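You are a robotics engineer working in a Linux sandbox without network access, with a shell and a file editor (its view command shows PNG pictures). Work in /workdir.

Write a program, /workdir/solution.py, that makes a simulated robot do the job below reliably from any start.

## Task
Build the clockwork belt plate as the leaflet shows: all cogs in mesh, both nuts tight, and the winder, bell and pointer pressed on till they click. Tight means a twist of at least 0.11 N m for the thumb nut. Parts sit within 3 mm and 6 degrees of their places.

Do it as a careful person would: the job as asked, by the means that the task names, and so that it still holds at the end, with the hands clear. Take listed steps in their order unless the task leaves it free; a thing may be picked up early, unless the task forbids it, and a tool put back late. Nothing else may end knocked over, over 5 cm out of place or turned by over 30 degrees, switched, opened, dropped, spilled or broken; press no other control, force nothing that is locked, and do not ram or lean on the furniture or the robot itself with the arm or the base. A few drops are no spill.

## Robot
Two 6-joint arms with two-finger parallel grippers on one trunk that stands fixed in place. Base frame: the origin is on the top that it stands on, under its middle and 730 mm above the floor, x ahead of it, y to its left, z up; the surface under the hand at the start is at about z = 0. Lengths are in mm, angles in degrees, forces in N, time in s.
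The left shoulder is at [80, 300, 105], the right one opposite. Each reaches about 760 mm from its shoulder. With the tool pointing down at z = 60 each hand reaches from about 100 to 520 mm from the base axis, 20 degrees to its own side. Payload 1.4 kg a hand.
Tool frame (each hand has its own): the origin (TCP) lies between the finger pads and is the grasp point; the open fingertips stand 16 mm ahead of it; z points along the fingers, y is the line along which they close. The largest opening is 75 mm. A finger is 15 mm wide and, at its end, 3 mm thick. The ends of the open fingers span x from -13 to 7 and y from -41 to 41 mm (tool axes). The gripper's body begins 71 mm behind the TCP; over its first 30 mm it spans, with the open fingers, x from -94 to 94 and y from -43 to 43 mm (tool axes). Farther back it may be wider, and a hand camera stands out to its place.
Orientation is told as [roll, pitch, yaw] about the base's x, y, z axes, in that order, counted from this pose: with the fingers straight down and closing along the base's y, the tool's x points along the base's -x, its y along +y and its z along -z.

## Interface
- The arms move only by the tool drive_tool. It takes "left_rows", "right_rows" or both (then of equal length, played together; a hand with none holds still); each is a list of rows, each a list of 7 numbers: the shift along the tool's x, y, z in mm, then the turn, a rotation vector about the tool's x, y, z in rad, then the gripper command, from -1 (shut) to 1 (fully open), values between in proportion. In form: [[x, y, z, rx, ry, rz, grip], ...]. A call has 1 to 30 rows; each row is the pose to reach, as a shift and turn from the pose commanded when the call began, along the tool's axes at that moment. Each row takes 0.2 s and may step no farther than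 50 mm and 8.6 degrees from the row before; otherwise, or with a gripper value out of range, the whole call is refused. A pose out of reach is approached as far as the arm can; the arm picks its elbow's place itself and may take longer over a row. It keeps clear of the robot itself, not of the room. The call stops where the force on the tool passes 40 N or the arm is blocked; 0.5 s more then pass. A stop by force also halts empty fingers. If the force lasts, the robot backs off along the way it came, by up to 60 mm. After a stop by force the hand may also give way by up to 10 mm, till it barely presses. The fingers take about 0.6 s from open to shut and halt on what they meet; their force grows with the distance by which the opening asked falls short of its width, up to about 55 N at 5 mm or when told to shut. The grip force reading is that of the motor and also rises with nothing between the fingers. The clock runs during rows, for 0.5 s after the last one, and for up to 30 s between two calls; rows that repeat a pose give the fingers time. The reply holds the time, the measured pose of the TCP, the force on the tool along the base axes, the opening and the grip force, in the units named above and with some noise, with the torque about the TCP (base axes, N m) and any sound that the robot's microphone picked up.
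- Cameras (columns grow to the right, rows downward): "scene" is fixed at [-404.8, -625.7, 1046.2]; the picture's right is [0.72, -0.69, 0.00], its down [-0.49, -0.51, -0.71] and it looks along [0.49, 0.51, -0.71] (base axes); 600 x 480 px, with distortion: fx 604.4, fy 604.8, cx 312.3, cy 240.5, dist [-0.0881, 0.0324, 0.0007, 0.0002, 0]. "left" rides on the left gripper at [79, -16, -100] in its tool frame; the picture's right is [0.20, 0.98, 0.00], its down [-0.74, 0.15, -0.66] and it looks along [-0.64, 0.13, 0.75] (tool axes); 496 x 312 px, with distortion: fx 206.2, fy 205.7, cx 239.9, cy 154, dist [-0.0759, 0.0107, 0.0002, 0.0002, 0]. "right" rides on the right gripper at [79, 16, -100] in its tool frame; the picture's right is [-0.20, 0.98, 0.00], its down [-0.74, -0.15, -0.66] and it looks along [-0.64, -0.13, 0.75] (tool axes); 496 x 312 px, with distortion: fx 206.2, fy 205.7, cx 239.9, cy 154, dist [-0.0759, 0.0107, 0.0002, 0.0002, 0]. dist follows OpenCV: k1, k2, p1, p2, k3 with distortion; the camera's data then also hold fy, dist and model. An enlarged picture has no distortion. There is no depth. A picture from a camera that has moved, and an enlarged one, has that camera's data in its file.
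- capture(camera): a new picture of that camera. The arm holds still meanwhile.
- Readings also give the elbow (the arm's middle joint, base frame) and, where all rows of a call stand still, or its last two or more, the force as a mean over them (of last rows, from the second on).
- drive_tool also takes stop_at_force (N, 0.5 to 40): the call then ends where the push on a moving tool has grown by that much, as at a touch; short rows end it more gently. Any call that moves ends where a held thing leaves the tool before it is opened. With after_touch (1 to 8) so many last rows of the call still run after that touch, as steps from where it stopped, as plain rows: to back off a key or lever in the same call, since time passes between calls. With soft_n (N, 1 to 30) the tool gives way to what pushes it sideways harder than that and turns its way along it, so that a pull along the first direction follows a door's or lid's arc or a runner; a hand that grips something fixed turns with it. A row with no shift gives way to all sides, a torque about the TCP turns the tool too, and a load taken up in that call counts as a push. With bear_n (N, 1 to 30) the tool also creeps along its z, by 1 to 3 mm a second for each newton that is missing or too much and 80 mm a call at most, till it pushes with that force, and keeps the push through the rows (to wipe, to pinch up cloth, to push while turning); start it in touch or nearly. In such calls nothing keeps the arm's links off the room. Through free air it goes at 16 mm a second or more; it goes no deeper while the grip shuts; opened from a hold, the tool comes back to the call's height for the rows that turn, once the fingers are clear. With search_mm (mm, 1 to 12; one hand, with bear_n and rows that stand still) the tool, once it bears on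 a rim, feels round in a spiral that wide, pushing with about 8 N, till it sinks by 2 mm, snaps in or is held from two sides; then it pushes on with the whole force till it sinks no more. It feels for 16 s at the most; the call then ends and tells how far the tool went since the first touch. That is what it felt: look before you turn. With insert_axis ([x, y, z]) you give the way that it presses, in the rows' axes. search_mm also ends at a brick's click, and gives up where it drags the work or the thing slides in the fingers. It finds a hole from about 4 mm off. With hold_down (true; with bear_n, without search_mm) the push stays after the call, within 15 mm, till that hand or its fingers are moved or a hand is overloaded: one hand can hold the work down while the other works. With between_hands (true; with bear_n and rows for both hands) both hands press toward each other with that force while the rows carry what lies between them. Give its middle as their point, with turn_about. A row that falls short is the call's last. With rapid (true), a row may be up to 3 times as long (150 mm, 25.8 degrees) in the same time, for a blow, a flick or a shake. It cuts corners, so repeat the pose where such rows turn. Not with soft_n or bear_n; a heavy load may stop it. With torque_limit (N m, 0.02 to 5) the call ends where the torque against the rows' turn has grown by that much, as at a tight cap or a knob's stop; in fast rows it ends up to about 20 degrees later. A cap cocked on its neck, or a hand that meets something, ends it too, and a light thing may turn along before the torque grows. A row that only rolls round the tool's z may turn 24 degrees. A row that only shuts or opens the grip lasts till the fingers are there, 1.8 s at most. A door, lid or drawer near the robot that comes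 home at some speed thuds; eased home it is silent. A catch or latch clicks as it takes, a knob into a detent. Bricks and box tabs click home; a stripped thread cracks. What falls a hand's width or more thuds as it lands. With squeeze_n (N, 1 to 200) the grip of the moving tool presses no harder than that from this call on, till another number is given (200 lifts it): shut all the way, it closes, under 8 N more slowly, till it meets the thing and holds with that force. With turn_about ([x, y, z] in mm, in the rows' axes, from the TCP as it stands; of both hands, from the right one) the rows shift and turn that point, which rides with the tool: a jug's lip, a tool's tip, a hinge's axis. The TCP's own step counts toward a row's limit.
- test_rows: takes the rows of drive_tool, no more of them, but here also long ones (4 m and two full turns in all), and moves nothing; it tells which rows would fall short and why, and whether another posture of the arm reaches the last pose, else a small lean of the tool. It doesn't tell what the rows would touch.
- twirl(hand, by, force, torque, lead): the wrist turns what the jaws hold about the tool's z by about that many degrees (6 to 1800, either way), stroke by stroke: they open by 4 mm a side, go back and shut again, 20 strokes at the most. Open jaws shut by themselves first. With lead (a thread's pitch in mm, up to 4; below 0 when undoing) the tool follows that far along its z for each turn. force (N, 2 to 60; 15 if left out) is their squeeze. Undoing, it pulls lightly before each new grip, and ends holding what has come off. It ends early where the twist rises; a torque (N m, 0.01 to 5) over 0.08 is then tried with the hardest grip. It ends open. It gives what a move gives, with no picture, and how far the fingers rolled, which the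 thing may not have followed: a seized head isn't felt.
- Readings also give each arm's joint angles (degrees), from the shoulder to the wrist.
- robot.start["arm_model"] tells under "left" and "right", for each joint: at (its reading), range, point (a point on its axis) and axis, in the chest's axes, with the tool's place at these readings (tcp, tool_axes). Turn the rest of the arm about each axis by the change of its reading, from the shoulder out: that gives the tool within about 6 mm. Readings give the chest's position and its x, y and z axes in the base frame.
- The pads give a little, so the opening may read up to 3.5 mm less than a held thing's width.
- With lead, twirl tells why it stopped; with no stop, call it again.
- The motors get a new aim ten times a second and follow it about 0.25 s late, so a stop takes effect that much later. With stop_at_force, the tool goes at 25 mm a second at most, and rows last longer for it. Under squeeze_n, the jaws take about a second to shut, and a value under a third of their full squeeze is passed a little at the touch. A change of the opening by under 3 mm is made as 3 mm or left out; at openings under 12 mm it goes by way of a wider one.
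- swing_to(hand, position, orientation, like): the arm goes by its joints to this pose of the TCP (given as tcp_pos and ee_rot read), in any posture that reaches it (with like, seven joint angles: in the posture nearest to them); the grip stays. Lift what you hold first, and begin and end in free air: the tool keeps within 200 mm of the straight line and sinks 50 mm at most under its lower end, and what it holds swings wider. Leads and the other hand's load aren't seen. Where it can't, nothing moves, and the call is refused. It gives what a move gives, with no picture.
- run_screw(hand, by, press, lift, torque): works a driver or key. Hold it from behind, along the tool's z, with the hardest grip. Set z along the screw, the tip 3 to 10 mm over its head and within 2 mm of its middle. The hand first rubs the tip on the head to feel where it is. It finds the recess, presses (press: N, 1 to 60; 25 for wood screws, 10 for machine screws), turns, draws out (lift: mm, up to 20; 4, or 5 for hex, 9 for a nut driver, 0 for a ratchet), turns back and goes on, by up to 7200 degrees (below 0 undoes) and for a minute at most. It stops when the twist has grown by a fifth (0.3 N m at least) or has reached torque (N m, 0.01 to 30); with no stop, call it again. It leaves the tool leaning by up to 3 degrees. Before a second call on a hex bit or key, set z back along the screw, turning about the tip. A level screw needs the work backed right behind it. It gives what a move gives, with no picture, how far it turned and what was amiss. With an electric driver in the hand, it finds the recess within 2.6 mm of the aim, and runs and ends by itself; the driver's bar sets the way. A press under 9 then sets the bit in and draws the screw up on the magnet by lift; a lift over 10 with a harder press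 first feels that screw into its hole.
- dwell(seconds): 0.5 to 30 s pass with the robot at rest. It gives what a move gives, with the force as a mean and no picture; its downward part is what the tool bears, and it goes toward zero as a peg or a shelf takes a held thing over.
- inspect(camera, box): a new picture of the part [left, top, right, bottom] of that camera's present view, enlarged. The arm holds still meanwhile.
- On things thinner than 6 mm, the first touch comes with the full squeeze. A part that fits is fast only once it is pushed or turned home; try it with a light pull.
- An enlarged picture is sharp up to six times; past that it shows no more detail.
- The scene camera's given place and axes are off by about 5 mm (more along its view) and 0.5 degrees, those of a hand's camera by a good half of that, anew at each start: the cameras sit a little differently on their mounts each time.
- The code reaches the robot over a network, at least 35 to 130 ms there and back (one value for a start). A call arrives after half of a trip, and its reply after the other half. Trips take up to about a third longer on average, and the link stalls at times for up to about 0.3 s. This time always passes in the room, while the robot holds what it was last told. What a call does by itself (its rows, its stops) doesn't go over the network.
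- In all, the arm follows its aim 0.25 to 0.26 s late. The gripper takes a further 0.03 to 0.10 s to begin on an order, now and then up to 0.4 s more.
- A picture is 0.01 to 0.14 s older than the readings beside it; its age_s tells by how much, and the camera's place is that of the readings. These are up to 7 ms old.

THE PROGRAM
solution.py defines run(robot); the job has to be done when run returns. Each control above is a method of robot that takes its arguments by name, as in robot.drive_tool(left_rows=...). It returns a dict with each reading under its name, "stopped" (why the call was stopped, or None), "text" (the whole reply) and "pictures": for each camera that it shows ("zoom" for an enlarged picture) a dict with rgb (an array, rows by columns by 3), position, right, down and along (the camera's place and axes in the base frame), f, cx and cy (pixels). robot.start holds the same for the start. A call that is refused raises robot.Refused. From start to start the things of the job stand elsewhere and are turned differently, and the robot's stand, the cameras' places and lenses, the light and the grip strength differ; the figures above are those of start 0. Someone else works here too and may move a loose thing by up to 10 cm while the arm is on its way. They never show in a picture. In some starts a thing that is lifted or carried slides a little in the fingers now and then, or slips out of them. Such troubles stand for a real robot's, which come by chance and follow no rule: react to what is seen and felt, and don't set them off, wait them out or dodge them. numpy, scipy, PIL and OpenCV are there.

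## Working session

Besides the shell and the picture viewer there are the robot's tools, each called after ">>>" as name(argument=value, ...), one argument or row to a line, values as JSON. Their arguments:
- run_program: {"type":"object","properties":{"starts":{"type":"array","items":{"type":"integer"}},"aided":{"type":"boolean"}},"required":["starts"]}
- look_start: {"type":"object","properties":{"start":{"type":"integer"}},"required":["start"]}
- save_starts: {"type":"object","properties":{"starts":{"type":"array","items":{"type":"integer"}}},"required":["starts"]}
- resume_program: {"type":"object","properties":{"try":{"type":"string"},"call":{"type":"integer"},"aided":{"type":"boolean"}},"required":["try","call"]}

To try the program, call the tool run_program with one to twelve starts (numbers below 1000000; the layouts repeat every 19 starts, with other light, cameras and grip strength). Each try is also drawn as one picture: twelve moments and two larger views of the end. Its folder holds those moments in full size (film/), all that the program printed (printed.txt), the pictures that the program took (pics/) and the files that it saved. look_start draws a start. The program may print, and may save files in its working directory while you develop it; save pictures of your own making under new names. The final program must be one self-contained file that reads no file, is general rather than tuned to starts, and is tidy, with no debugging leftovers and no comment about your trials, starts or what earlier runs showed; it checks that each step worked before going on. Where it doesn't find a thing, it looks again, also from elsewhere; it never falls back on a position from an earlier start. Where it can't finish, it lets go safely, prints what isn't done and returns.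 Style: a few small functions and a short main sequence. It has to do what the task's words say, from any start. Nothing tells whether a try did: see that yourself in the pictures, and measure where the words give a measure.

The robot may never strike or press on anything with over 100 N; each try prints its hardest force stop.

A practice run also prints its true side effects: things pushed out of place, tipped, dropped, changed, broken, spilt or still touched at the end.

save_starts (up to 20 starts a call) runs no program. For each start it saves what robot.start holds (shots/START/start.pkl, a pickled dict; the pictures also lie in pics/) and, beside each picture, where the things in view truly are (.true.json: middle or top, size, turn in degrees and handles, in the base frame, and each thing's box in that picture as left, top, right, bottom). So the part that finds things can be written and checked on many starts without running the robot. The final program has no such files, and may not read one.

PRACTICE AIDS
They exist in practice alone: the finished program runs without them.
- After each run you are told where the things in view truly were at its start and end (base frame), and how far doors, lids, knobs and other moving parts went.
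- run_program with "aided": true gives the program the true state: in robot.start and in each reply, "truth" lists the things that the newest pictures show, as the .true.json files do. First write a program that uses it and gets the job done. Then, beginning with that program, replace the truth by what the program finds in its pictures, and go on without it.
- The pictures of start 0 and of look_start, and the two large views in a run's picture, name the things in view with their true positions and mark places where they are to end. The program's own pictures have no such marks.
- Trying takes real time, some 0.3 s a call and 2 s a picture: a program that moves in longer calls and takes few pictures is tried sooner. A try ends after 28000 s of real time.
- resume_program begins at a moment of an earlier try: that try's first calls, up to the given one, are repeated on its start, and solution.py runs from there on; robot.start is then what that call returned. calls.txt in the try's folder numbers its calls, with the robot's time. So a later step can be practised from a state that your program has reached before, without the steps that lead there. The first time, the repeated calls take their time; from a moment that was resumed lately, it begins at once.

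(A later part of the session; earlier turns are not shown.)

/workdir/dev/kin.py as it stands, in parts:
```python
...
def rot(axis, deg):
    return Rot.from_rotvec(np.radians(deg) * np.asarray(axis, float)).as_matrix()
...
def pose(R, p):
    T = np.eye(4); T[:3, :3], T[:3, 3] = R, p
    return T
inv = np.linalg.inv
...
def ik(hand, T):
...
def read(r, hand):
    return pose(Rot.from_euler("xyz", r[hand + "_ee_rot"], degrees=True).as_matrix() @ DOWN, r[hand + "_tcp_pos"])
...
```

>>> run_program(
  starts=[9,6,16],
  aided=true,
)

```text
start 9: the program ran to its end; ended at 9 s after 26 calls; force stops 0; side effects: none; picture: runs/006_start9/film.png
truly, at the start (base frame, mm): belt plate middle [317.0, 150.0, 36.0], turned -90.0 degrees; large gold cog middle [345.0, -25.0, 18.0], turned 36.0 degrees; copper double cog middle [233.0, -39.0, 22.0], turned 47.0 degrees; middle silver cog middle [256.0, 341.0, 17.0], turned -35.0 degrees; gold double cog middle [345.0, 315.0, 22.0], turned 92.0 degrees; single copper cog middle [292.0, 454.0, 18.0], turned 45.0 degrees; small silver cog middle [375.0, -157.0, 18.0], turned 167.0 degrees; cream collar middle [424.0, 297.0, 14.0], turned -90.0 degrees; bridge bar middle [455.0, 150.0, 22.0], turned -90.0 degrees; black pillar middle [512.0, 399.0, 23.0], turned 172.0 degrees; black pillar middle [434.0, 40.0, 23.0], turned 2.0 degrees; thumb nut middle [502.0, 274.0, 16.0], turned 45.0 degrees; thumb nut middle [237.0, -155.0, 16.0], turned -1.0 degrees; butterfly winder middle [474.0, -101.0, 14.0], turned -143.0 degrees; silver bell middle [365.0, 474.0, 18.0], turned 1.0 degrees; red pointer middle [495.0, 72.0, 16.0], turned 103.0 degrees
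truly, at the end (base frame, mm): belt plate middle [317.0, 150.0, 36.0], turned -90.0 degrees; large gold cog middle [345.0, -25.0, 18.0], turned 36.0 degrees; copper double cog middle [233.0, -39.0, 22.0], turned 47.0 degrees; middle silver cog middle [256.0, 341.0, 17.0], turned -35.0 degrees; gold double cog middle [345.0, 315.0, 22.0], turned 92.0 degrees; single copper cog middle [292.0, 454.0, 18.0], turned 45.0 degrees; small silver cog middle [375.0, -157.0, 18.0], turned 167.0 degrees; cream collar middle [424.0, 297.0, 14.0], turned -90.0 degrees; bridge bar middle [455.0, 150.0, 22.0], turned -90.0 degrees; black pillar middle [512.0, 399.0, 23.0], turned 172.0 degrees; black pillar middle [434.0, 40.0, 23.0], turned 2.0 degrees; thumb nut middle [502.0, 274.0, 16.0], turned 45.0 degrees; thumb nut middle [237.0, -155.0, 16.0], turned -1.0 degrees; butterfly winder middle [474.0, -101.0, 14.0], turned -143.0 degrees; silver bell middle [365.0, 474.0, 18.0], turned 1.0 degrees; red pointer middle [495.0, 72.0, 16.0], turned 103.0 degrees

start 6: the program ran to its end; ended at 10 s after 25 calls; force stops 0; side effects: none; picture: runs/006_start6/film.png
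truly, at the start (base frame, mm): belt plate middle [317.0, -50.0, 36.0], turned -90.0 degrees; large gold cog middle [340.0, -396.0, 18.0], turned 168.0 degrees; copper double cog middle [309.0, -205.0, 22.0], turned -108.0 degrees; middle silver cog middle [106.0, 74.0, 8.0], turned -34.0 degrees; gold double cog middle [345.0, 115.0, 22.0], turned 92.0 degrees; single copper cog middle [276.0, 287.0, 18.0], turned -3.0 degrees; small silver cog middle [253.0, -361.0, 18.0], turned -132.0 degrees; cream collar middle [449.0, 95.0, 14.0], turned -11.0 degrees; bridge bar middle [455.0, -50.0, 22.0], turned -90.0 degrees; black pillar middle [429.0, 172.0, 23.0], turned -15.0 degrees; black pillar middle [374.0, -187.0, 23.0], turned -122.0 degrees; thumb nut middle [447.0, -298.0, 16.0], turned -170.0 degrees; butterfly winder middle [457.0, -209.0, 14.0], turned -156.0 degrees; silver bell middle [509.0, -42.0, 18.0], turned 8.0 degrees; red pointer middle [454.0, -250.0, 16.0], turned 127.0 degrees; green project board middle [370.0, -50.0, 10.0], turned -90.0 degrees
truly, at the end (base frame, mm): belt plate middle [317.0, -50.0, 36.0], turned -90.0 degrees; large gold cog middle [340.0, -396.0, 18.0], turned 168.0 degrees; copper double cog middle [309.0, -205.0, 22.0], turned -108.0 degrees; middle silver cog middle [106.0, 74.0, 8.0], turned -34.0 degrees; gold double cog middle [345.0, 115.0, 22.0], turned 92.0 degrees; small silver cog middle [253.0, -361.0, 18.0], turned -132.0 degrees; cream collar middle [449.0, 95.0, 14.0], turned -11.0 degrees; bridge bar middle [455.0, -50.0, 22.0], turned -90.0 degrees; black pillar middle [429.0, 172.0, 23.0], turned -15.0 degrees; black pillar middle [374.0, -187.0, 23.0], turned -122.0 degrees; thumb nut middle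 [233.0, 217.0, 16.0], turned 48.0 degrees; thumb nut middle [447.0, -298.0, 16.0], turned -170.0 degrees; butterfly winder middle [457.0, -209.0, 14.0], turned -156.0 degrees; silver bell middle [509.0, -42.0, 18.0], turned 8.0 degrees; red pointer middle [454.0, -250.0, 16.0], turned 127.0 degrees

start 16: the program ran to its end; ended at 11 s after 26 calls; force stops 0; side effects: none; picture: runs/006_start16/film.png
truly, at the start (base frame, mm): belt plate middle [317.0, 50.0, 36.0], turned -90.0 degrees; large gold cog middle [482.0, -213.0, 18.0], turned 15.0 degrees; copper double cog middle [218.0, -140.0, 22.0], turned 33.0 degrees; middle silver cog middle [265.0, 220.0, 17.0], turned 22.0 degrees; gold double cog middle [345.0, 215.0, 22.0], turned 92.0 degrees; single copper cog middle [238.0, 307.0, 18.0], turned 28.0 degrees; small silver cog middle [260.0, -221.0, 18.0], turned 79.0 degrees; cream collar middle [496.0, -20.0, 14.0], turned 176.0 degrees; bridge bar middle [455.0, 50.0, 22.0], turned -90.0 degrees; black pillar middle [507.0, 158.0, 23.0], turned -10.0 degrees; black pillar middle [499.0, 211.0, 23.0], turned 46.0 degrees; thumb nut middle [315.0, 314.0, 16.0], turned 72.0 degrees; thumb nut middle [299.0, -125.0, 16.0], turned 71.0 degrees; butterfly winder middle [276.0, -299.0, 14.0], turned -95.0 degrees; silver bell middle [383.0, 372.0, 18.0], turned -69.0 degrees; red pointer middle [410.0, -220.0, 16.0], turned 93.0 degrees
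truly, at the end (base frame, mm): belt plate middle [317.0, 50.0, 36.0], turned -90.0 degrees; large gold cog middle [482.0, -213.0, 18.0], turned 15.0 degrees; copper double cog middle [218.0, -140.0, 22.0], turned 33.0 degrees; middle silver cog middle [265.0, 220.0, 17.0], turned 22.0 degrees; gold double cog middle [345.0, 215.0, 22.0], turned 92.0 degrees; single copper cog middle [238.0, 307.0, 18.0], turned 28.0 degrees; small silver cog middle [260.0, -221.0, 18.0], turned 79.0 degrees; cream collar middle [496.0, -20.0, 14.0], turned 176.0 degrees; bridge bar middle [455.0, 50.0, 22.0], turned -90.0 degrees; black pillar middle [507.0, 158.0, 23.0], turned -10.0 degrees; black pillar middle [499.0, 211.0, 23.0], turned 46.0 degrees; thumb nut middle [315.0, 314.0, 16.0], turned 72.0 degrees; thumb nut middle [299.0, -125.0, 16.0], turned 71.0 degrees; butterfly winder middle [276.0, -299.0, 14.0], turned -95.0 degrees; silver bell middle [383.0, 372.0, 18.0], turned -69.0 degrees; red pointer middle [410.0, -220.0, 16.0], turned 93.0 degrees
```

```bash
cd /workdir; ls runs
```

```text
002_start1
003_start8
004_start3
005_start8
006_start16
006_start6
006_start9
```

```bash
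cd /workdir; cat > /tmp/a.py <<'E'
import pickle,cv2,numpy as np
ims=[]
for s in (9,6):
    d=pickle.load(open(f'runs/006_start{s}/log.pkl','rb'))
    for t,o,p in d['pics']:
        if 'plate' in t['name']: ims.append(cv2.resize(p['rgb'],(600,480)))
cv2.imwrite('view/a.png',np.vstack([np.hstack(ims[:3]),np.hstack(ims[3:])])[:,:,::-1])
# rough plate geometry from two views
import json
def cam(f):
    return {k:np.array(v) for k,v in json.load(open(f)).items()}
def hit(c,u,z):
    d=c['along']+c['right']*(u[0]-c['cx'])/c['f']+c['down']*(u[1]-c['cy'])/c['f']
    return c['position']+d*(z-c['position'][2])/d[2]
c=cam('runs/003_start8/pics/006_zoom.json')
pts=dict(L=((182,102),(183,65)),A=((245,142),(248,115)),B=((325,193),(331,168)),C=((384,231),(391,206)),R=((451,274),(463,242)),G=((184,209),(185,188)),E=((346,314),(352,296)),F=((415,370),(422,352)))
for k,(b,t) in pts.items():
    p=hit(c,b,19); zs=np.arange(20,80,.5); e=[np.linalg.norm(hit(c,t,z)[:2]-p[:2]) for z in zs]
    print(k,(p-[317,50,0]).round(1),zs[np.argmin(e)])
for u in [(83,213),(239,326),(410,434),(514,286)]: print((hit(c,u,20)-[317,50,0]).round(1))
E
python3 /tmp/a.py
```

```text
L [29.8 88.6 19. ] 62.5
A [30.2 52.4 19. ] 52.0
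B [30.6  7.  19. ] 51.5
C [ 30.7 -26.1  19. ] 52.0
R [ 30.9 -63.1  19. ] 62.5
G [-14.5  56.6  19. ] 46.5
E [-13.6 -34.   19. ] 46.0
F [-17.8 -74.5  19. ] 47.0
[-43.9  93.9  20. ]
[-47.3   2.9  20. ]
[-44.7 -89.   20. ]
[ 42.5 -90.1  20. ]
```

View /workdir/view/a.png

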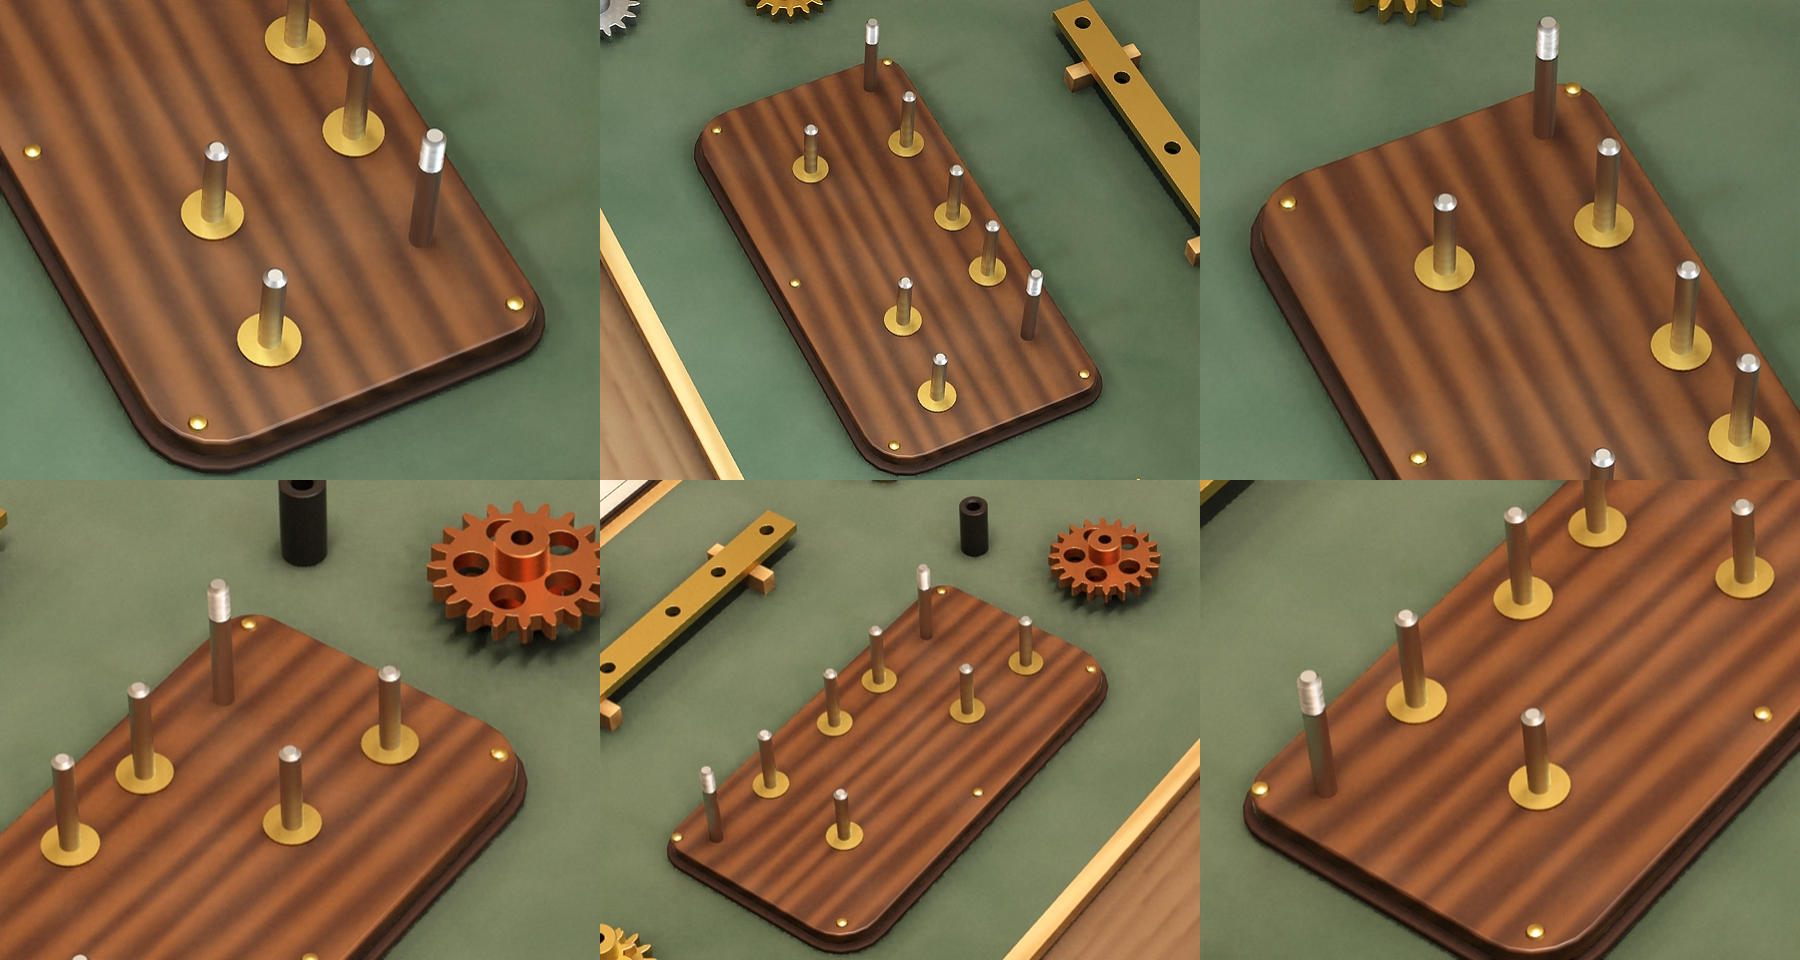

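```bash
cd /workdir; cat > dev/vis0.py <<'E'
# offline measuring tools
import sys; sys.path.insert(0,'/workdir')
from dev.kin import *
np.set_printoptions(precision=2,suppress=True,linewidth=200)
def apply(T,P): return P@T[:3,:3].T+T[:3,3]
def step(v): return pose(Rot.from_rotvec(v[3:]).as_matrix(), v[:3])
class View:
    def __init__(s,pic,T=None):
        s.T=pose(np.column_stack([pic['right'],pic['down'],pic['along']]),pic['position']) if T is None else T
        U,_,V=np.linalg.svd(s.T[:3,:3]); s.T[:3,:3]=U@V
        s.f=np.array([pic['f'],pic.get('fy',pic['f'])]); s.c=np.array([pic['cx'],pic['cy']]); s.k=pic.get('dist',[0,0])[:2]
        s.rgb=pic['rgb']; s.img=cv2.GaussianBlur(np.sqrt(pic['rgb'].astype(np.float32)+8),(0,0),0.8)
    def px(s,P,T=None):
        Q=apply(inv(s.T if T is None else T),P); u=Q[...,:2]/np.maximum(Q[...,2:],1)
        r2=np.minimum((u*u).sum(-1,keepdims=True),3)
        return u*(1+s.k[0]*r2+s.k[1]*r2*r2)*s.f+s.c
    def sample(s,u):
        u=u.astype(np.float32)
        return cv2.remap(s.img,u[...,0],u[...,1],cv2.INTER_LINEAR,borderMode=cv2.BORDER_REPLICATE)
    def edges(s,P,D,R,T=None):
        u=s.px(P,T); t=s.px(P+.01*D,T)-u; t/=np.linalg.norm(t,axis=1,keepdims=True)+1e-9; n=t[:,::-1]*[1,-1]
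        o=np.arange(-R-1,R+1.01,.5)
        g=sum(s.sample(u[:,None]+o[:,None]*n[:,None]+k*t[:,None]) for k in(-1,0,1))/3
        g=np.linalg.norm(g[:,2:]-g[:,:-2],axis=2); o=o[1:-1]
        pk=(g[:,1:-1]>=g[:,2:])&(g[:,1:-1]>g[:,:-2])
        i=(g[:,1:-1]*pk*np.exp(-.5*(o[1:-1]/(.7*R))**2)).argmax(1)+1; k=np.arange(len(u))
        a,b,c=g[k,i-1],g[k,i],g[k,i+1]
        d=o[i]+.5*np.clip(.5*(a-c)/(a-2*b+c-1e-9),-1,1)
        ins=((u>3)&(u<np.array(s.rgb.shape[1::-1])-4)).all(1)
        return u+d[:,None]*n,n,b*pk[k,i-1]*ins
def circle(r,z,c=(0,0),n=32):
    a=np.arange(n)*2*np.pi/n
    return np.c_[c[0]+r*np.cos(a),c[1]+r*np.sin(a),z+0*a],np.c_[-np.sin(a),np.cos(a),0*a]
def line(a,b,n):
    a,b=np.array(a,float),np.array(b,float); t=(np.arange(n)[:,None]+.5)/n
    return a+t*(b-a),np.tile((b-a)/np.linalg.norm(b-a),(n,1))
def sides(r,z0,z1,eye,c=(0,0),n=8):
    d=eye[:2]-c; a=np.arctan2(d[1],d[0]); b=np.arccos(min(1,r/np.linalg.norm(d)))
    return join([line([c[0]+r*np.cos(x),c[1]+r*np.sin(x),z0],[c[0]+r*np.cos(x),c[1]+r*np.sin(x),z1],n) for x in(a+b,a-b)])
def join(L): return np.vstack([l[0] for l in L]),np.vstack([l[1] for l in L])
def hidden(P,eye,solids):
    h=np.zeros(len(P),bool); d=eye-P
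    for x,y,r,z0,z1 in solids:
        t0=(z0+.05-P[:,2])/d[:,2]; t1=(z1-.05-P[:,2])/d[:,2]; lo=np.maximum(np.minimum(t0,t1),0); hi=np.maximum(t0,t1)
        q=P[:,:2]-[x,y]; t=np.clip(-(q*d[:,:2]).sum(1)/(d[:,:2]**2).sum(1),lo,np.maximum(hi,lo))
        h|=(hi>lo)&(np.linalg.norm(q+t[:,None]*d[:,:2],axis=1)<r-.08)
    return h
def draw(v,P,T=None,sc=2,col=(0,255,255),im=None):
    if im is None: im=cv2.resize(v.rgb,None,fx=sc,fy=sc,interpolation=cv2.INTER_CUBIC)[:,:,::-1].copy()
    for u in (v.px(P,T)+.5)*sc-.5:
        if abs(u).max()<1e4: cv2.circle(im,(int(round(u[0])),int(round(u[1]))),1,col,-1)
    return im
def coarse(v,P,D,R,T=None):
    gx=cv2.Sobel(v.img,-1,1,0)/8; gy=cv2.Sobel(v.img,-1,0,1)/8
    a=(gx*gx-gy*gy).sum(2); b=(2*gx*gy).sum(2); m=(gx*gx+gy*gy).sum(2)+.3**2
    F=cv2.GaussianBlur(np.dstack([a/m,b/m]),(0,0),1.5); F=np.pad(F,((R,R),(R,R),(0,0)))
    u=v.px(P,T); t=v.px(P+.01*D,T)-u; an=2*np.arctan2(t[:,1],t[:,0]); S=np.zeros((2*R+1,2*R+1))
    for (x,y),a in zip(u.round().astype(int),an):
        if 0<=x<v.rgb.shape[1] and 0<=y<v.rgb.shape[0]: S-=F[y:y+2*R+1,x:x+2*R+1]@[np.cos(a),np.sin(a)]
    i=np.unravel_index(S.argmax(),S.shape)
    return np.array([i[1]-R,i[0]-R]),S.max()/len(P)
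def bundle(views,Ts,model,par,free,Rs=(6,4,3,2,2,2),psig=None):
    "views[i] sees model with object pose Ts[i] (object in camera frame); Ts index may be shared"
    par=dict(par)
    for R in Rs:
        rows=[];res=[];W=[]
        for v,i in views:
            Tc=inv(Ts[i]); P,D,vis=model(par,Tc[:3,3])
            m,n,g=v.edges(P[vis],D[vis],R,Tc)
            r=((m-v.px(P[vis],Tc))*n).sum(1); J=np.zeros((len(r),len(free)+6*len(Ts)))
            u0=v.px(P[vis],Tc)
            for k,f in enumerate(free):
                q=dict(par); q[f]+=.01
                J[:,k]=((v.px(model(q,Tc[:3,3])[0][vis],Tc)-u0)*n).sum(1)/.01
            for k in range(6):
                e=np.eye(6)[k]*1e-4
                J[:,len(free)+6*i+k]=((v.px(P[vis],inv(Ts[i]@step(e)))-u0)*n).sum(1)/1e-4
            rows.append(J);res.append(r);W.append(np.clip(g/.5,0,1)**2)
        J=np.vstack(rows);r=np.concatenate(res);W=np.concatenate(W);x=np.zeros(J.shape[1])
        pr=np.r_[np.ones(len(free))*.3,np.tile(psig if psig is not None else [.01]*3+[10]*3,len(Ts))]
        for it in range(5):
            w=W/(1+((r-J@x)/(R/4))**2)**2
            x=np.linalg.solve(J.T@(J*w[:,None])+np.diag(pr),J.T@(w*r))
        for k,f in enumerate(free): par[f]+=x[k]
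        Ts=[T@step(x[len(free)+6*i:][:6]) for i,T in enumerate(Ts)]
    print('rms',np.sqrt((w*(r-J@x)**2).sum()/w.sum()),w.mean())
    return par,Ts
E
cat > dev/calplate.py <<'E'
from vis0 import *
par=dict(z=19.,zw=19.3,rw=7.8,zp=63.,zb=52.,zf=47.,rt=2.,ch=1.,rr=2.2,zr=19.5,hx=52.,hy=101.,zt=18.5,rp=3.,cx=0.,cy=0.)
for k,(x,y) in dict(L=(31,86.5),A=(31,50.3),B=(31,5),C=(31,-28),R=(31,-65),G=(-14,54.5),E=(-13.3,-36),F=(-17.5,-76.5),r1=(-44,92),r2=(-47,0),r3=(-44,-92),r4=(44,-92),r5=(44,92)).items(): par[k+'x'],par[k+'y']=float(x),float(y)
def model(p,eye):
    L=[];sol=[]
    for k in 'LABCRGEF':
        c=np.array([p[k+'x'],p[k+'y']]); top=p['zp'] if k in'LR' else p['zb'] if k in 'ABC' else p['zf']
        if k not in 'LR': L.append(circle(p['rw'],p['zw'],c))
        L+=[circle(p['rt'],top,c,12),circle(p['rp'],top-p['ch'],c,16),sides(p['rp'],p['z'],top-p['ch'],eye,c)]
        sol.append((*c,p['rp'],0,top-p['ch']))
    for k in range(1,6): L.append(circle(p['rr'],p['zr'],(p[f'r{k}x'],p[f'r{k}y']),12))
    P,D=join(L)
    return P,D,~hidden(P,eye,sol)
if __name__=='__main__':
    views=[];Ts=[]
    for s in (9,6,16):
        d=pickle.load(open(f'runs/006_start{s}/log.pkl','rb'))
        vs=[(View(p),t,o) for t,o,p in d['pics'] if 'plate' in t['name']]
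        v,t,_=vs[1]; T=pose(np.eye(3),[*t['centre'][:2],0]); Tc=inv(T)@v.T
        P,D,vis=model(par,Tc[:3,3]); sh,sc=coarse(v,P[vis],D[vis],40,Tc); print(sh,sc)
        To=inv(Tc); To[:2,3]+=sh/v.f*To[2,3]
        Ts.append(To); views+=[(v,len(Ts)-1) for v,_,_ in vs]
    _,Ts=bundle(views,Ts,model,par,[],psig=[.01,.01,.01,1e5,1e5,1e5])
    free=[k for k in par if k not in('zp','z','hx','hy','zt','cx','cy','r1x','r1y','r3x','r3y')]
    par,Ts=bundle(views,Ts,model,par,free,psig=[.01,.01,.01,1e4,1e4,1e4])
    print({k:round(float(v),2) for k,v in par.items()})
    for (v,i) in views[::3]:
        T=v.T@Ts[i]; print(T[:3,3],np.degrees(Rot.from_matrix(T[:3,:3]).as_rotvec()))
    ims=[]
    for v,i in (views[0],views[5]):
        Tc=inv(Ts[i]); P,D,vis=model(par,Tc[:3,3]); ims.append(draw(v,P[vis],Tc,1.5))
    cv2.imwrite('view/a.png',np.hstack(ims))
    pickle.dump((par,views,Ts),open('/tmp/plate.pkl','wb'))
    q=lambda k:np.array([par[k+'x'],par[k+'y']])
    for a,b in('GA','AB','BC','CE','EF','LA','CR','LR'): print(a,b,np.linalg.norm(q(a)-q(b)))
E
python3 dev/calplate.py
```

```text
[ -5 -18] 0.43015681382425947
[-8 -2] 0.3853740977964447
[  1 -22] 0.5063517560257588
rms 0.3216110221084072 0.24353703034734608
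rms 0.19562026064679755 0.4774727897599567
{'z': 19.0, 'zw': 19.78, 'rw': 8.04, 'zp': 63.0, 'zb': 52.86, 'zf': 47.96, 'rt': 1.82, 'ch': 1.37, 'rr': 2.02, 'zr': 19.69, 'hx': 52.0, 'hy': 101.0, 'zt': 18.5, 'rp': 2.98, 'cx': 0.0, 'cy': 0.0, 'Lx': 30.11, 'Ly': 86.81, 'Ax': 30.45, 'Ay': 49.82, 'Bx': 30.96, 'By': 4.33, 'Cx': 31.32, 'Cy': -28.65, 'Rx': 31.73, 'Ry': -65.12, 'Gx': -14.85, 'Gy': 54.06, 'Ex': -13.42, 'Ey': -37.06, 'Fx': -17.22, 'Fy': -77.35, 'r1x': -44.0, 'r1y': 92.0, 'r2x': -46.98, 'r2y': -0.08, 'r3x': -44.0, 'r3y': -92.0, 'r4x': 44.06, 'r4y': -93.0, 'r5x': 43.94, 'r5y': 93.01}
[315.22 153.2   11.15] [ 0.28  0.01 -0.19]
[320.28 -47.12   1.3 ] [ 0.15 -0.16 -0.74]
[328.6   52.56  -3.74] [ 0.16 -0.55 -0.67]
G A 45.497304580842346
A B 45.495866340920536
B C 32.98010549253763
C E 45.520734320763076
E F 40.471417976960275
L A 36.987775265765755
C R 36.47668750700869
L R 151.94038949570609
```

View /workdir/view/a.png

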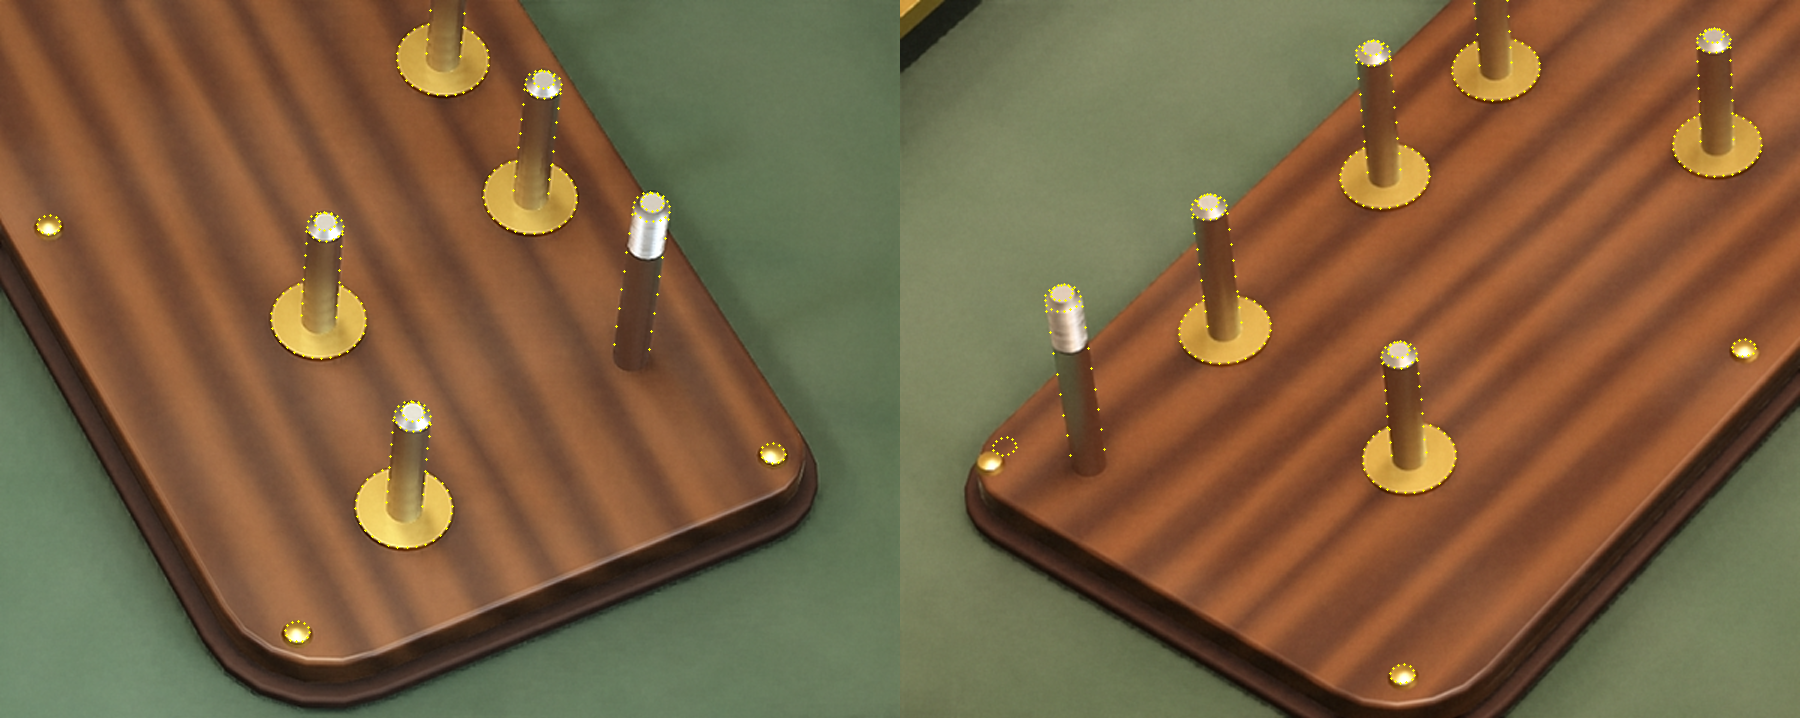

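```bash
cd /workdir; cat > dev/calplate2.py <<'E'
from vis0 import *
import calplate as cp
par,views,Ts=pickle.load(open('/tmp/plate.pkl','rb'))
a=np.arctan2(par['Rx']-par['Lx'],par['Ly']-par['Ry']); R=rot(Z,-np.degrees(a))
for k in list('LABCRGEF')+['r1','r2','r3','r4','r5']:
    par[k+'x'],par[k+'y']=(R@[par[k+'x'],par[k+'y'],0])[:2]
Ts=[T@pose(R.T,[0,0,0]) for T in Ts]
par['r5x']=42.5; par['r5y']=95
par.update(hx=52,hy=101,zt=19.5,bx=55,by=104,zb0=12.,chp=1.5,zth=54.,rth=3.1)
def model(p,eye):
    P,D,vis=cp.model(p,eye); L=[]
    for hx,hy,z in((p['hx'],p['hy'],p['zt']),(p['bx'],p['by'],p['zb0'])):
        for s in(1,-1):
            L+=[line([p['cx']+s*hx,-80,z],[p['cx']+s*hx,80,z],30),line([-35,p['cy']+s*hy,z],[35,p['cy']+s*hy,z],15)]
    P2,D2=join(L); v2=np.ones(len(P2),bool)
    v2[90:]=((eye[:2]*np.where(abs(D2[90:,:2])<.5,np.sign(P2[90:,:2]),0)).sum(1)>0)
    return np.vstack([P,P2]),np.vstack([D,D2]),np.r_[vis,v2]
free=[k for k in par if k not in('zp','z','Lx','Ly','Rx','chp','zth','rth')]
par,Ts=bundle(views,Ts,model,par,free,Rs=(10,6,4,3,2,2,2),psig=[.01,.01,.01,1e4,1e4,1e4])
print({k:round(float(v),2) for k,v in par.items()})
ims=[]
for v,i in (views[0],views[5]):
    Tc=inv(Ts[i]); P,D,vis=model(par,Tc[:3,3]); ims.append(draw(v,P[vis],Tc,1.5))
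cv2.imwrite('view/a.png',np.hstack(ims))
pickle.dump((par,views,Ts),open('/tmp/plate2.pkl','wb'))
E
python3 dev/calplate2.py
cat > /tmp/a.py <<'E'
import pickle,cv2,numpy as np
ims={}
for s in (9,6):
    d=pickle.load(open(f'runs/006_start{s}/log.pkl','rb'))
    for t,o,p in d['pics']:
        if 'plate' in t['name'] or 'bar' in t['name']: continue
        im=cv2.resize(p['rgb'],(600,480))
        w=170 if 'cog' in t['name'] else 110
        ims.setdefault(t['name'],[]).append(cv2.resize(im[240-w:240+w,300-w:300+w],(300,300),interpolation=cv2.INTER_CUBIC))
a=[i for k in ims for i in ims[k][:2]]
while len(a)%6:a.append(a[0]*0)
cv2.imwrite('view/b.png',np.vstack([np.hstack(a[i:i+6]) for i in range(0,len(a),6)])[:,:,::-1])
E
python3 /tmp/a.py
```

```text
rms 0.19996446923894953 0.4523949349607209
{'z': 19.0, 'zw': 19.81, 'rw': 8.04, 'zp': 63.0, 'zb': 52.87, 'zf': 47.96, 'rt': 1.82, 'ch': 1.37, 'rr': 2.02, 'zr': 19.71, 'hx': 52.56, 'hy': 100.78, 'zt': 18.3, 'rp': 2.98, 'cx': -1.11, 'cy': 0.47, 'Lx': 31.03, 'Ly': 86.48, 'Ax': 30.99, 'Ay': 49.48, 'Bx': 31.0, 'By': 3.97, 'Cx': 31.01, 'Cy': -29.02, 'Rx': 31.03, 'Ry': -65.5, 'Gx': -14.26, 'Gy': 54.21, 'Ex': -13.82, 'Ey': -36.95, 'Fx': -18.05, 'Fy': -77.21, 'r1x': -43.0, 'r1y': 92.48, 'r2x': -46.96, 'r2y': 0.39, 'r3x': -44.99, 'r3y': -91.58, 'r4x': 43.05, 'r4y': -93.52, 'r5x': 41.47, 'r5y': 94.63, 'bx': 51.2, 'by': 103.11, 'zb0': 7.78, 'chp': 1.5, 'zth': 54.0, 'rth': 3.1}
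```

View /workdir/view/b.png

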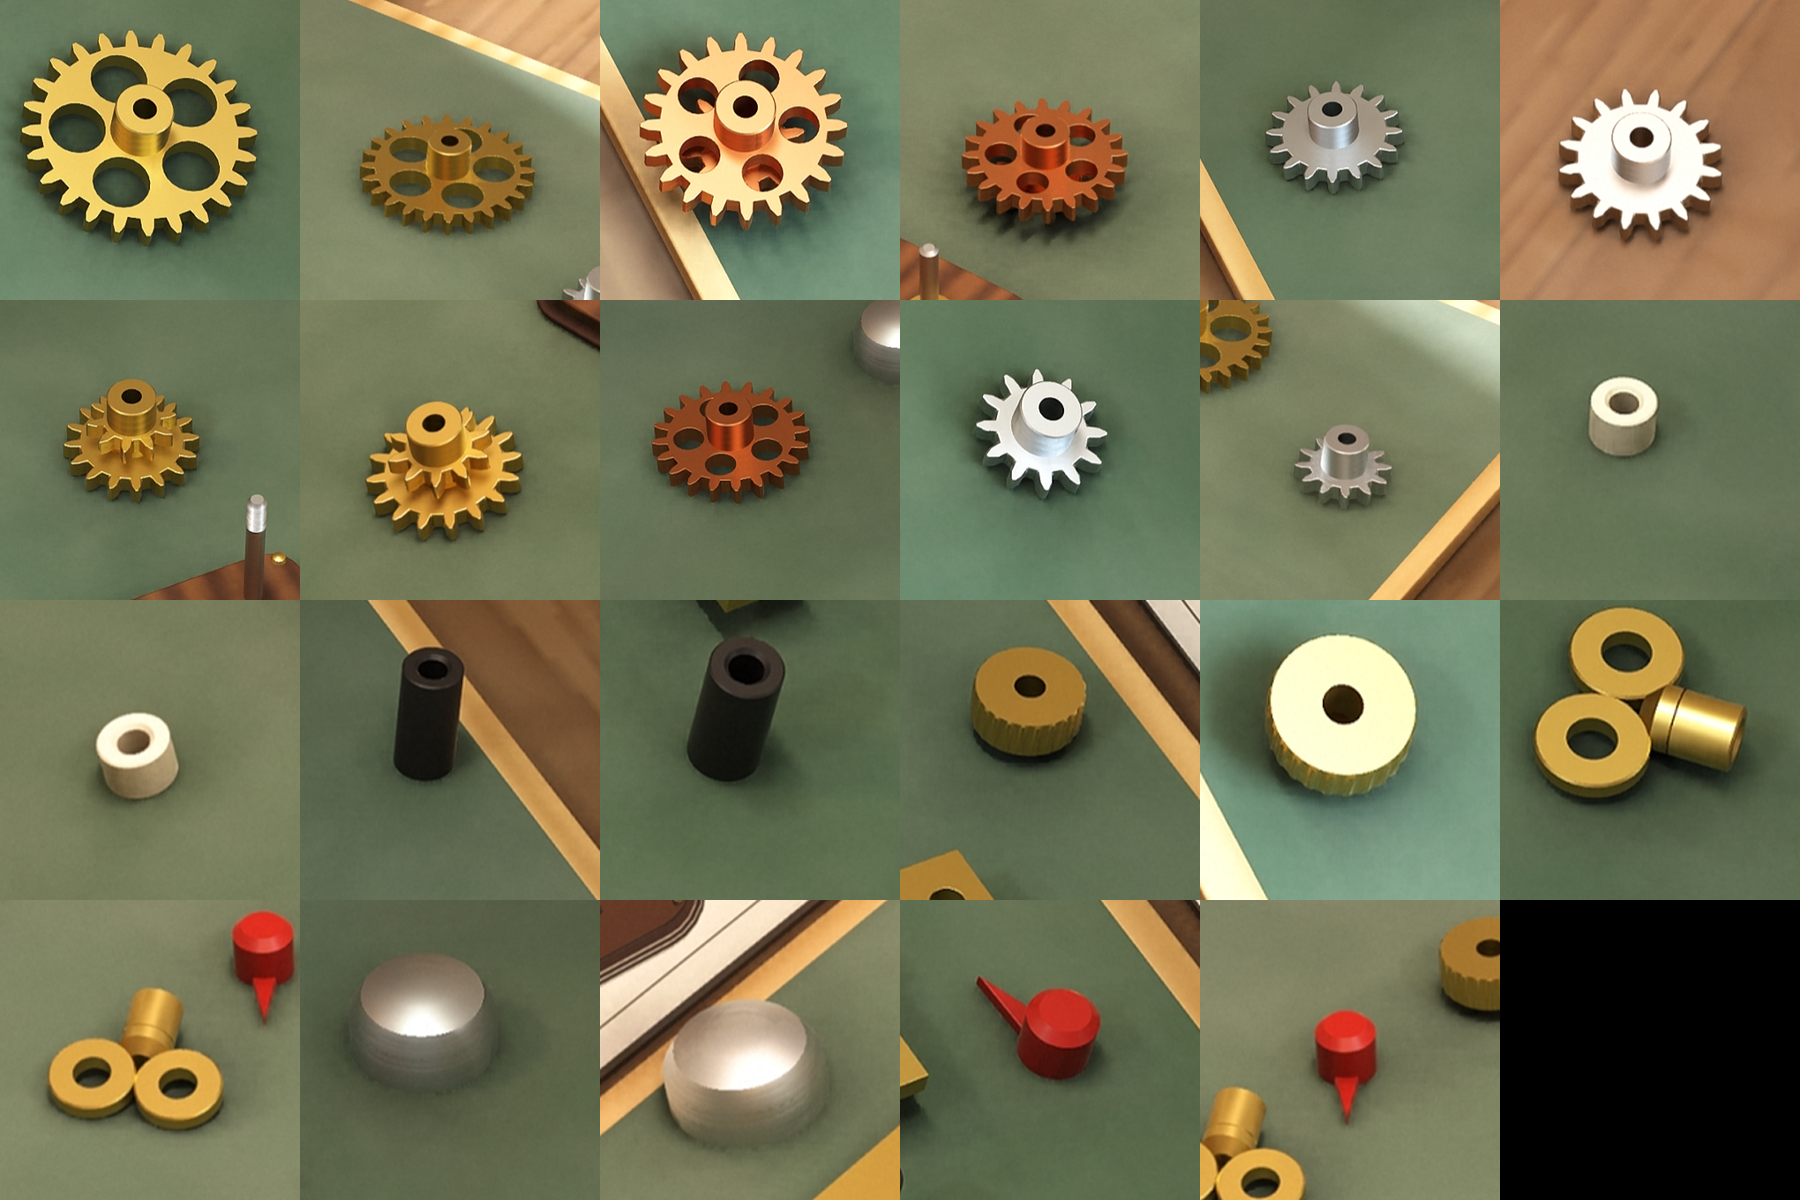

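```bash
cd /workdir; cat > dev/calarm.py <<'E'
from vis0 import *
import calplate as cp
par,_,_=pickle.load(open('/tmp/plate2.pkl','rb'))
Lg=[e for e in pickle.load(open('runs/005_start8/log.pkl','rb')) if 'zoom' in e]
W=pose(np.eye(3),[317+1.1,50-.5,0]); ims=[]; out=[]
for e in Lg:
    v=View(e['zoom']); Tc=inv(W)@v.T
    P,D,vis=cp.model(par,Tc[:3,3]); best=None
    for roll in np.arange(-6,6.1,1.5):
      for dz in(-10,0,10):
        T1=Tc@pose(rot(Z,roll),[0,0,dz])
        sh,sc=coarse(v,P[vis],D[vis],30,T1)
        if best is None or sc>best[0]: best=sc,sh,T1
    sc,sh,T1=best
    u=v.px(P[vis].mean(0),T1); a=np.r_[(u-v.c)/v.f,1]; b=np.r_[(u+sh-v.c)/v.f,1]
    To=pose(Rot.align_vectors([b],[a])[0].as_matrix(),[0,0,0])@inv(T1)
    _,(To,)=bundle([(v,0)],[To],cp.model,par,[],Rs=(8,8,6,6,4,4,3,2,2))
    Tc=W@inv(To); Tr=read(e['r'],'left'); M=inv(Tr)@v.T; Tt=Tc@inv(M)
    q=ik('left',Tr)
    print('%.2f'%sc,'q',q.round(0),'dp',(Tt-Tr)[:3,3],'drot(tool)',np.degrees(Rot.from_matrix((inv(Tr)@Tt)[:3,:3]).as_rotvec()),'dq',ik('left',Tt)-q)
    out.append((e,Tr,Tt,M))
    ims.append(draw(v,P[vis],inv(To),1))
print(M)
pickle.dump(out,open('/tmp/arm.pkl','wb'))
cv2.imwrite('view/a.png',np.vstack([np.hstack(ims[i:i+4]) for i in range(0,12,4)]))
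E
python3 dev/calarm.py | paste - - | sed 's/rms \([0-9.]\{4\}\)[0-9]* \([0-9.]\{4\}\)[0-9]*/\1 \2/'
```

```text
0.25 0.31	0.21 q [ 45.  21.  86.  59.  83. -39.] dp [0.47 2.92 1.81] drot(tool) [-1.44  0.43  1.67] dq [ 0.39 -1.15  1.3  -0.78  1.48 -1.22]
0.27 0.34	0.25 q [36. 12. 94. 58. 98. 43.] dp [-8.13 -2.1   1.68] drot(tool) [-0.05 -0.91  2.53] dq [ 1.65 -1.41  1.34 -0.34  1.1  -1.02]
0.27 0.18	0.22 q [ 45.  32.  64.  67.  84. -21.] dp [0.27 1.98 1.17] drot(tool) [-1.27 -0.32  1.62] dq [ 0.35 -1.34  1.93 -1.39  1.16 -1.22]
0.25 0.43	0.28 q [ 45.  19.  89.  61.  84. -29.] dp [-0.31  2.43  1.32] drot(tool) [-1.11  0.04  1.84] dq [ 0.41 -1.1   1.2  -0.65  1.07 -1.38]
0.26 0.43	0.33 q [ 43.  25.  72.  76. 102.  57.] dp [-8.47 -3.57  1.42] drot(tool) [ 0.37 -1.07  2.47] dq [ 1.72 -1.32  1.57 -0.81  0.91 -0.93]
0.27 0.43	0.20 q [41. 25. 78. 67. 94. 31.] dp [-6.56 -0.3   1.41] drot(tool) [-0.5  -1.05  2.01] dq [ 1.27 -1.57  1.9  -0.87  1.21 -0.81]
0.25 0.44	0.33 q [ 34.  13.  88.  67.  86. -13.] dp [-3.1   0.9   1.94] drot(tool) [-1.23 -0.54  1.83] dq [ 0.91 -1.53  1.48 -0.8   1.26 -0.9 ]
0.27 0.43	0.32 q [40. 31. 69. 77. 94. 45.] dp [-5.19 -0.45  0.82] drot(tool) [ 0.06 -1.18  2.39] dq [ 1.03 -1.54  2.05 -1.32  0.85 -1.42]
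0.24 0.46	0.33 q [ 37.   5. 100.  63.  79. -23.] dp [-1.59  1.68  1.63] drot(tool) [-1.25 -0.12  1.88] dq [ 0.76 -1.25  0.95 -0.45  1.27 -1.02]
0.26 0.46	0.37 q [44. 28. 73. 71. 89. 39.] dp [-4.98  0.17  0.55] drot(tool) [-0.3  -1.03  2.21] dq [ 1.03 -1.32  1.69 -1.    1.02 -1.19]
0.25 0.46	0.36 q [47. 31. 70. 73. 93. 23.] dp [-4.26  0.81  0.85] drot(tool) [-0.46 -0.84  1.52] dq [ 0.81 -1.42  1.93 -1.07  0.83 -0.75]
0.24 0.43	0.31 q [ 39.   5. 104.  61.  86. -36.] dp [-1.34  0.94  2.65] drot(tool) [-1.37  0.05  1.96] dq [ 0.87 -1.28  0.91 -0.45  1.31 -1.07]
0.24 0.40	0.28 q [ 36.   7.  99.  60.  92. -10.] dp [-3.94  0.66  2.44] drot(tool) [-0.67 -0.73  2.83] dq [ 0.99 -1.63  1.39 -0.56  0.76 -1.91]
0.26 0.39	0.28 q [39. 29. 69. 71. 93.  3.] dp [-3.3   1.68  2.03] drot(tool) [-0.71 -0.99  2.13] dq [ 0.65 -1.91  2.45 -1.47  0.9  -1.55]
0.28 0.40	0.30 q [35. 23. 79. 78. 94. 44.] dp [-6.6  -2.07  1.82] drot(tool) [-0.02 -1.3   2.51] dq [ 1.47 -1.56  1.62 -0.88  0.93 -1.1 ]
0.23 0.32	0.25 q [ 32.  16.  94.  60. 104.  38.] dp [-8.69 -1.72  1.68] drot(tool) [-0.05 -0.76  1.98] dq [ 1.45 -1.63  1.77 -0.36  0.74 -0.65]
0.24 0.48	0.21 q [32.  6. 98. 65. 95. 34.] dp [-4.85  0.58  2.02] drot(tool) [-0.25 -1.25  1.8 ] dq [ 1.1  -1.6   1.29 -0.5   1.12 -0.79]
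0.24 0.49	0.29 q [33. 19. 88. 66. 94.  5.] dp [-4.39  2.04  2.22] drot(tool) [-0.6  -0.75  1.68] dq [ 0.62 -1.73  1.79 -0.72  0.75 -1.12]
0.25 0.44	0.34 q [ 40.  11.  94.  68.  78. -44.] dp [1.8  1.25 1.26] drot(tool) [-1.46  0.28  1.71] dq [ 0.41 -0.88  0.74 -0.78  1.29 -1.12]
0.27 0.31	0.32 q [ 37.  23.  76.  72.  76. -45.] dp [0.42 0.55 0.84] drot(tool) [-1.4   0.02  2.52] dq [ 0.51 -1.41  1.79 -1.53  1.08 -1.77]
0.26 0.44	0.37 q [42. 24. 74. 76. 88. 11.] dp [-3.34  1.25  1.31] drot(tool) [-0.67 -0.8   2.49] dq [ 0.82 -1.42  1.61 -0.89  0.9  -1.66]
0.26 0.33	0.26 q [ 43.  32.  70.  68.  88. -12.] dp [-1.29  2.99  1.51] drot(tool) [-1.26 -0.28  1.89] dq [ 0.48 -1.44  1.91 -1.02  1.26 -1.41]
0.24 0.43	0.27 q [38. 20. 86. 60. 89. -8.] dp [-4.49  2.66  1.64] drot(tool) [-0.86 -0.08  2.68] dq [ 0.79 -1.46  1.64 -0.4   1.04 -1.91]
0.25 0.35	0.17 q [39. 23. 79. 60. 90. 11.] dp [-4.57  1.72  1.45] drot(tool) [-0.46 -0.83  2.57] dq [ 0.75 -1.76  2.21 -1.18  0.84 -1.86]
[[   0.22   -0.74   -0.64   78.77]	 [   0.98    0.16    0.14  -18.  ]
 [  -0.     -0.65    0.76 -100.1 ]	 [   0.      0.      0.      1.  ]]
```

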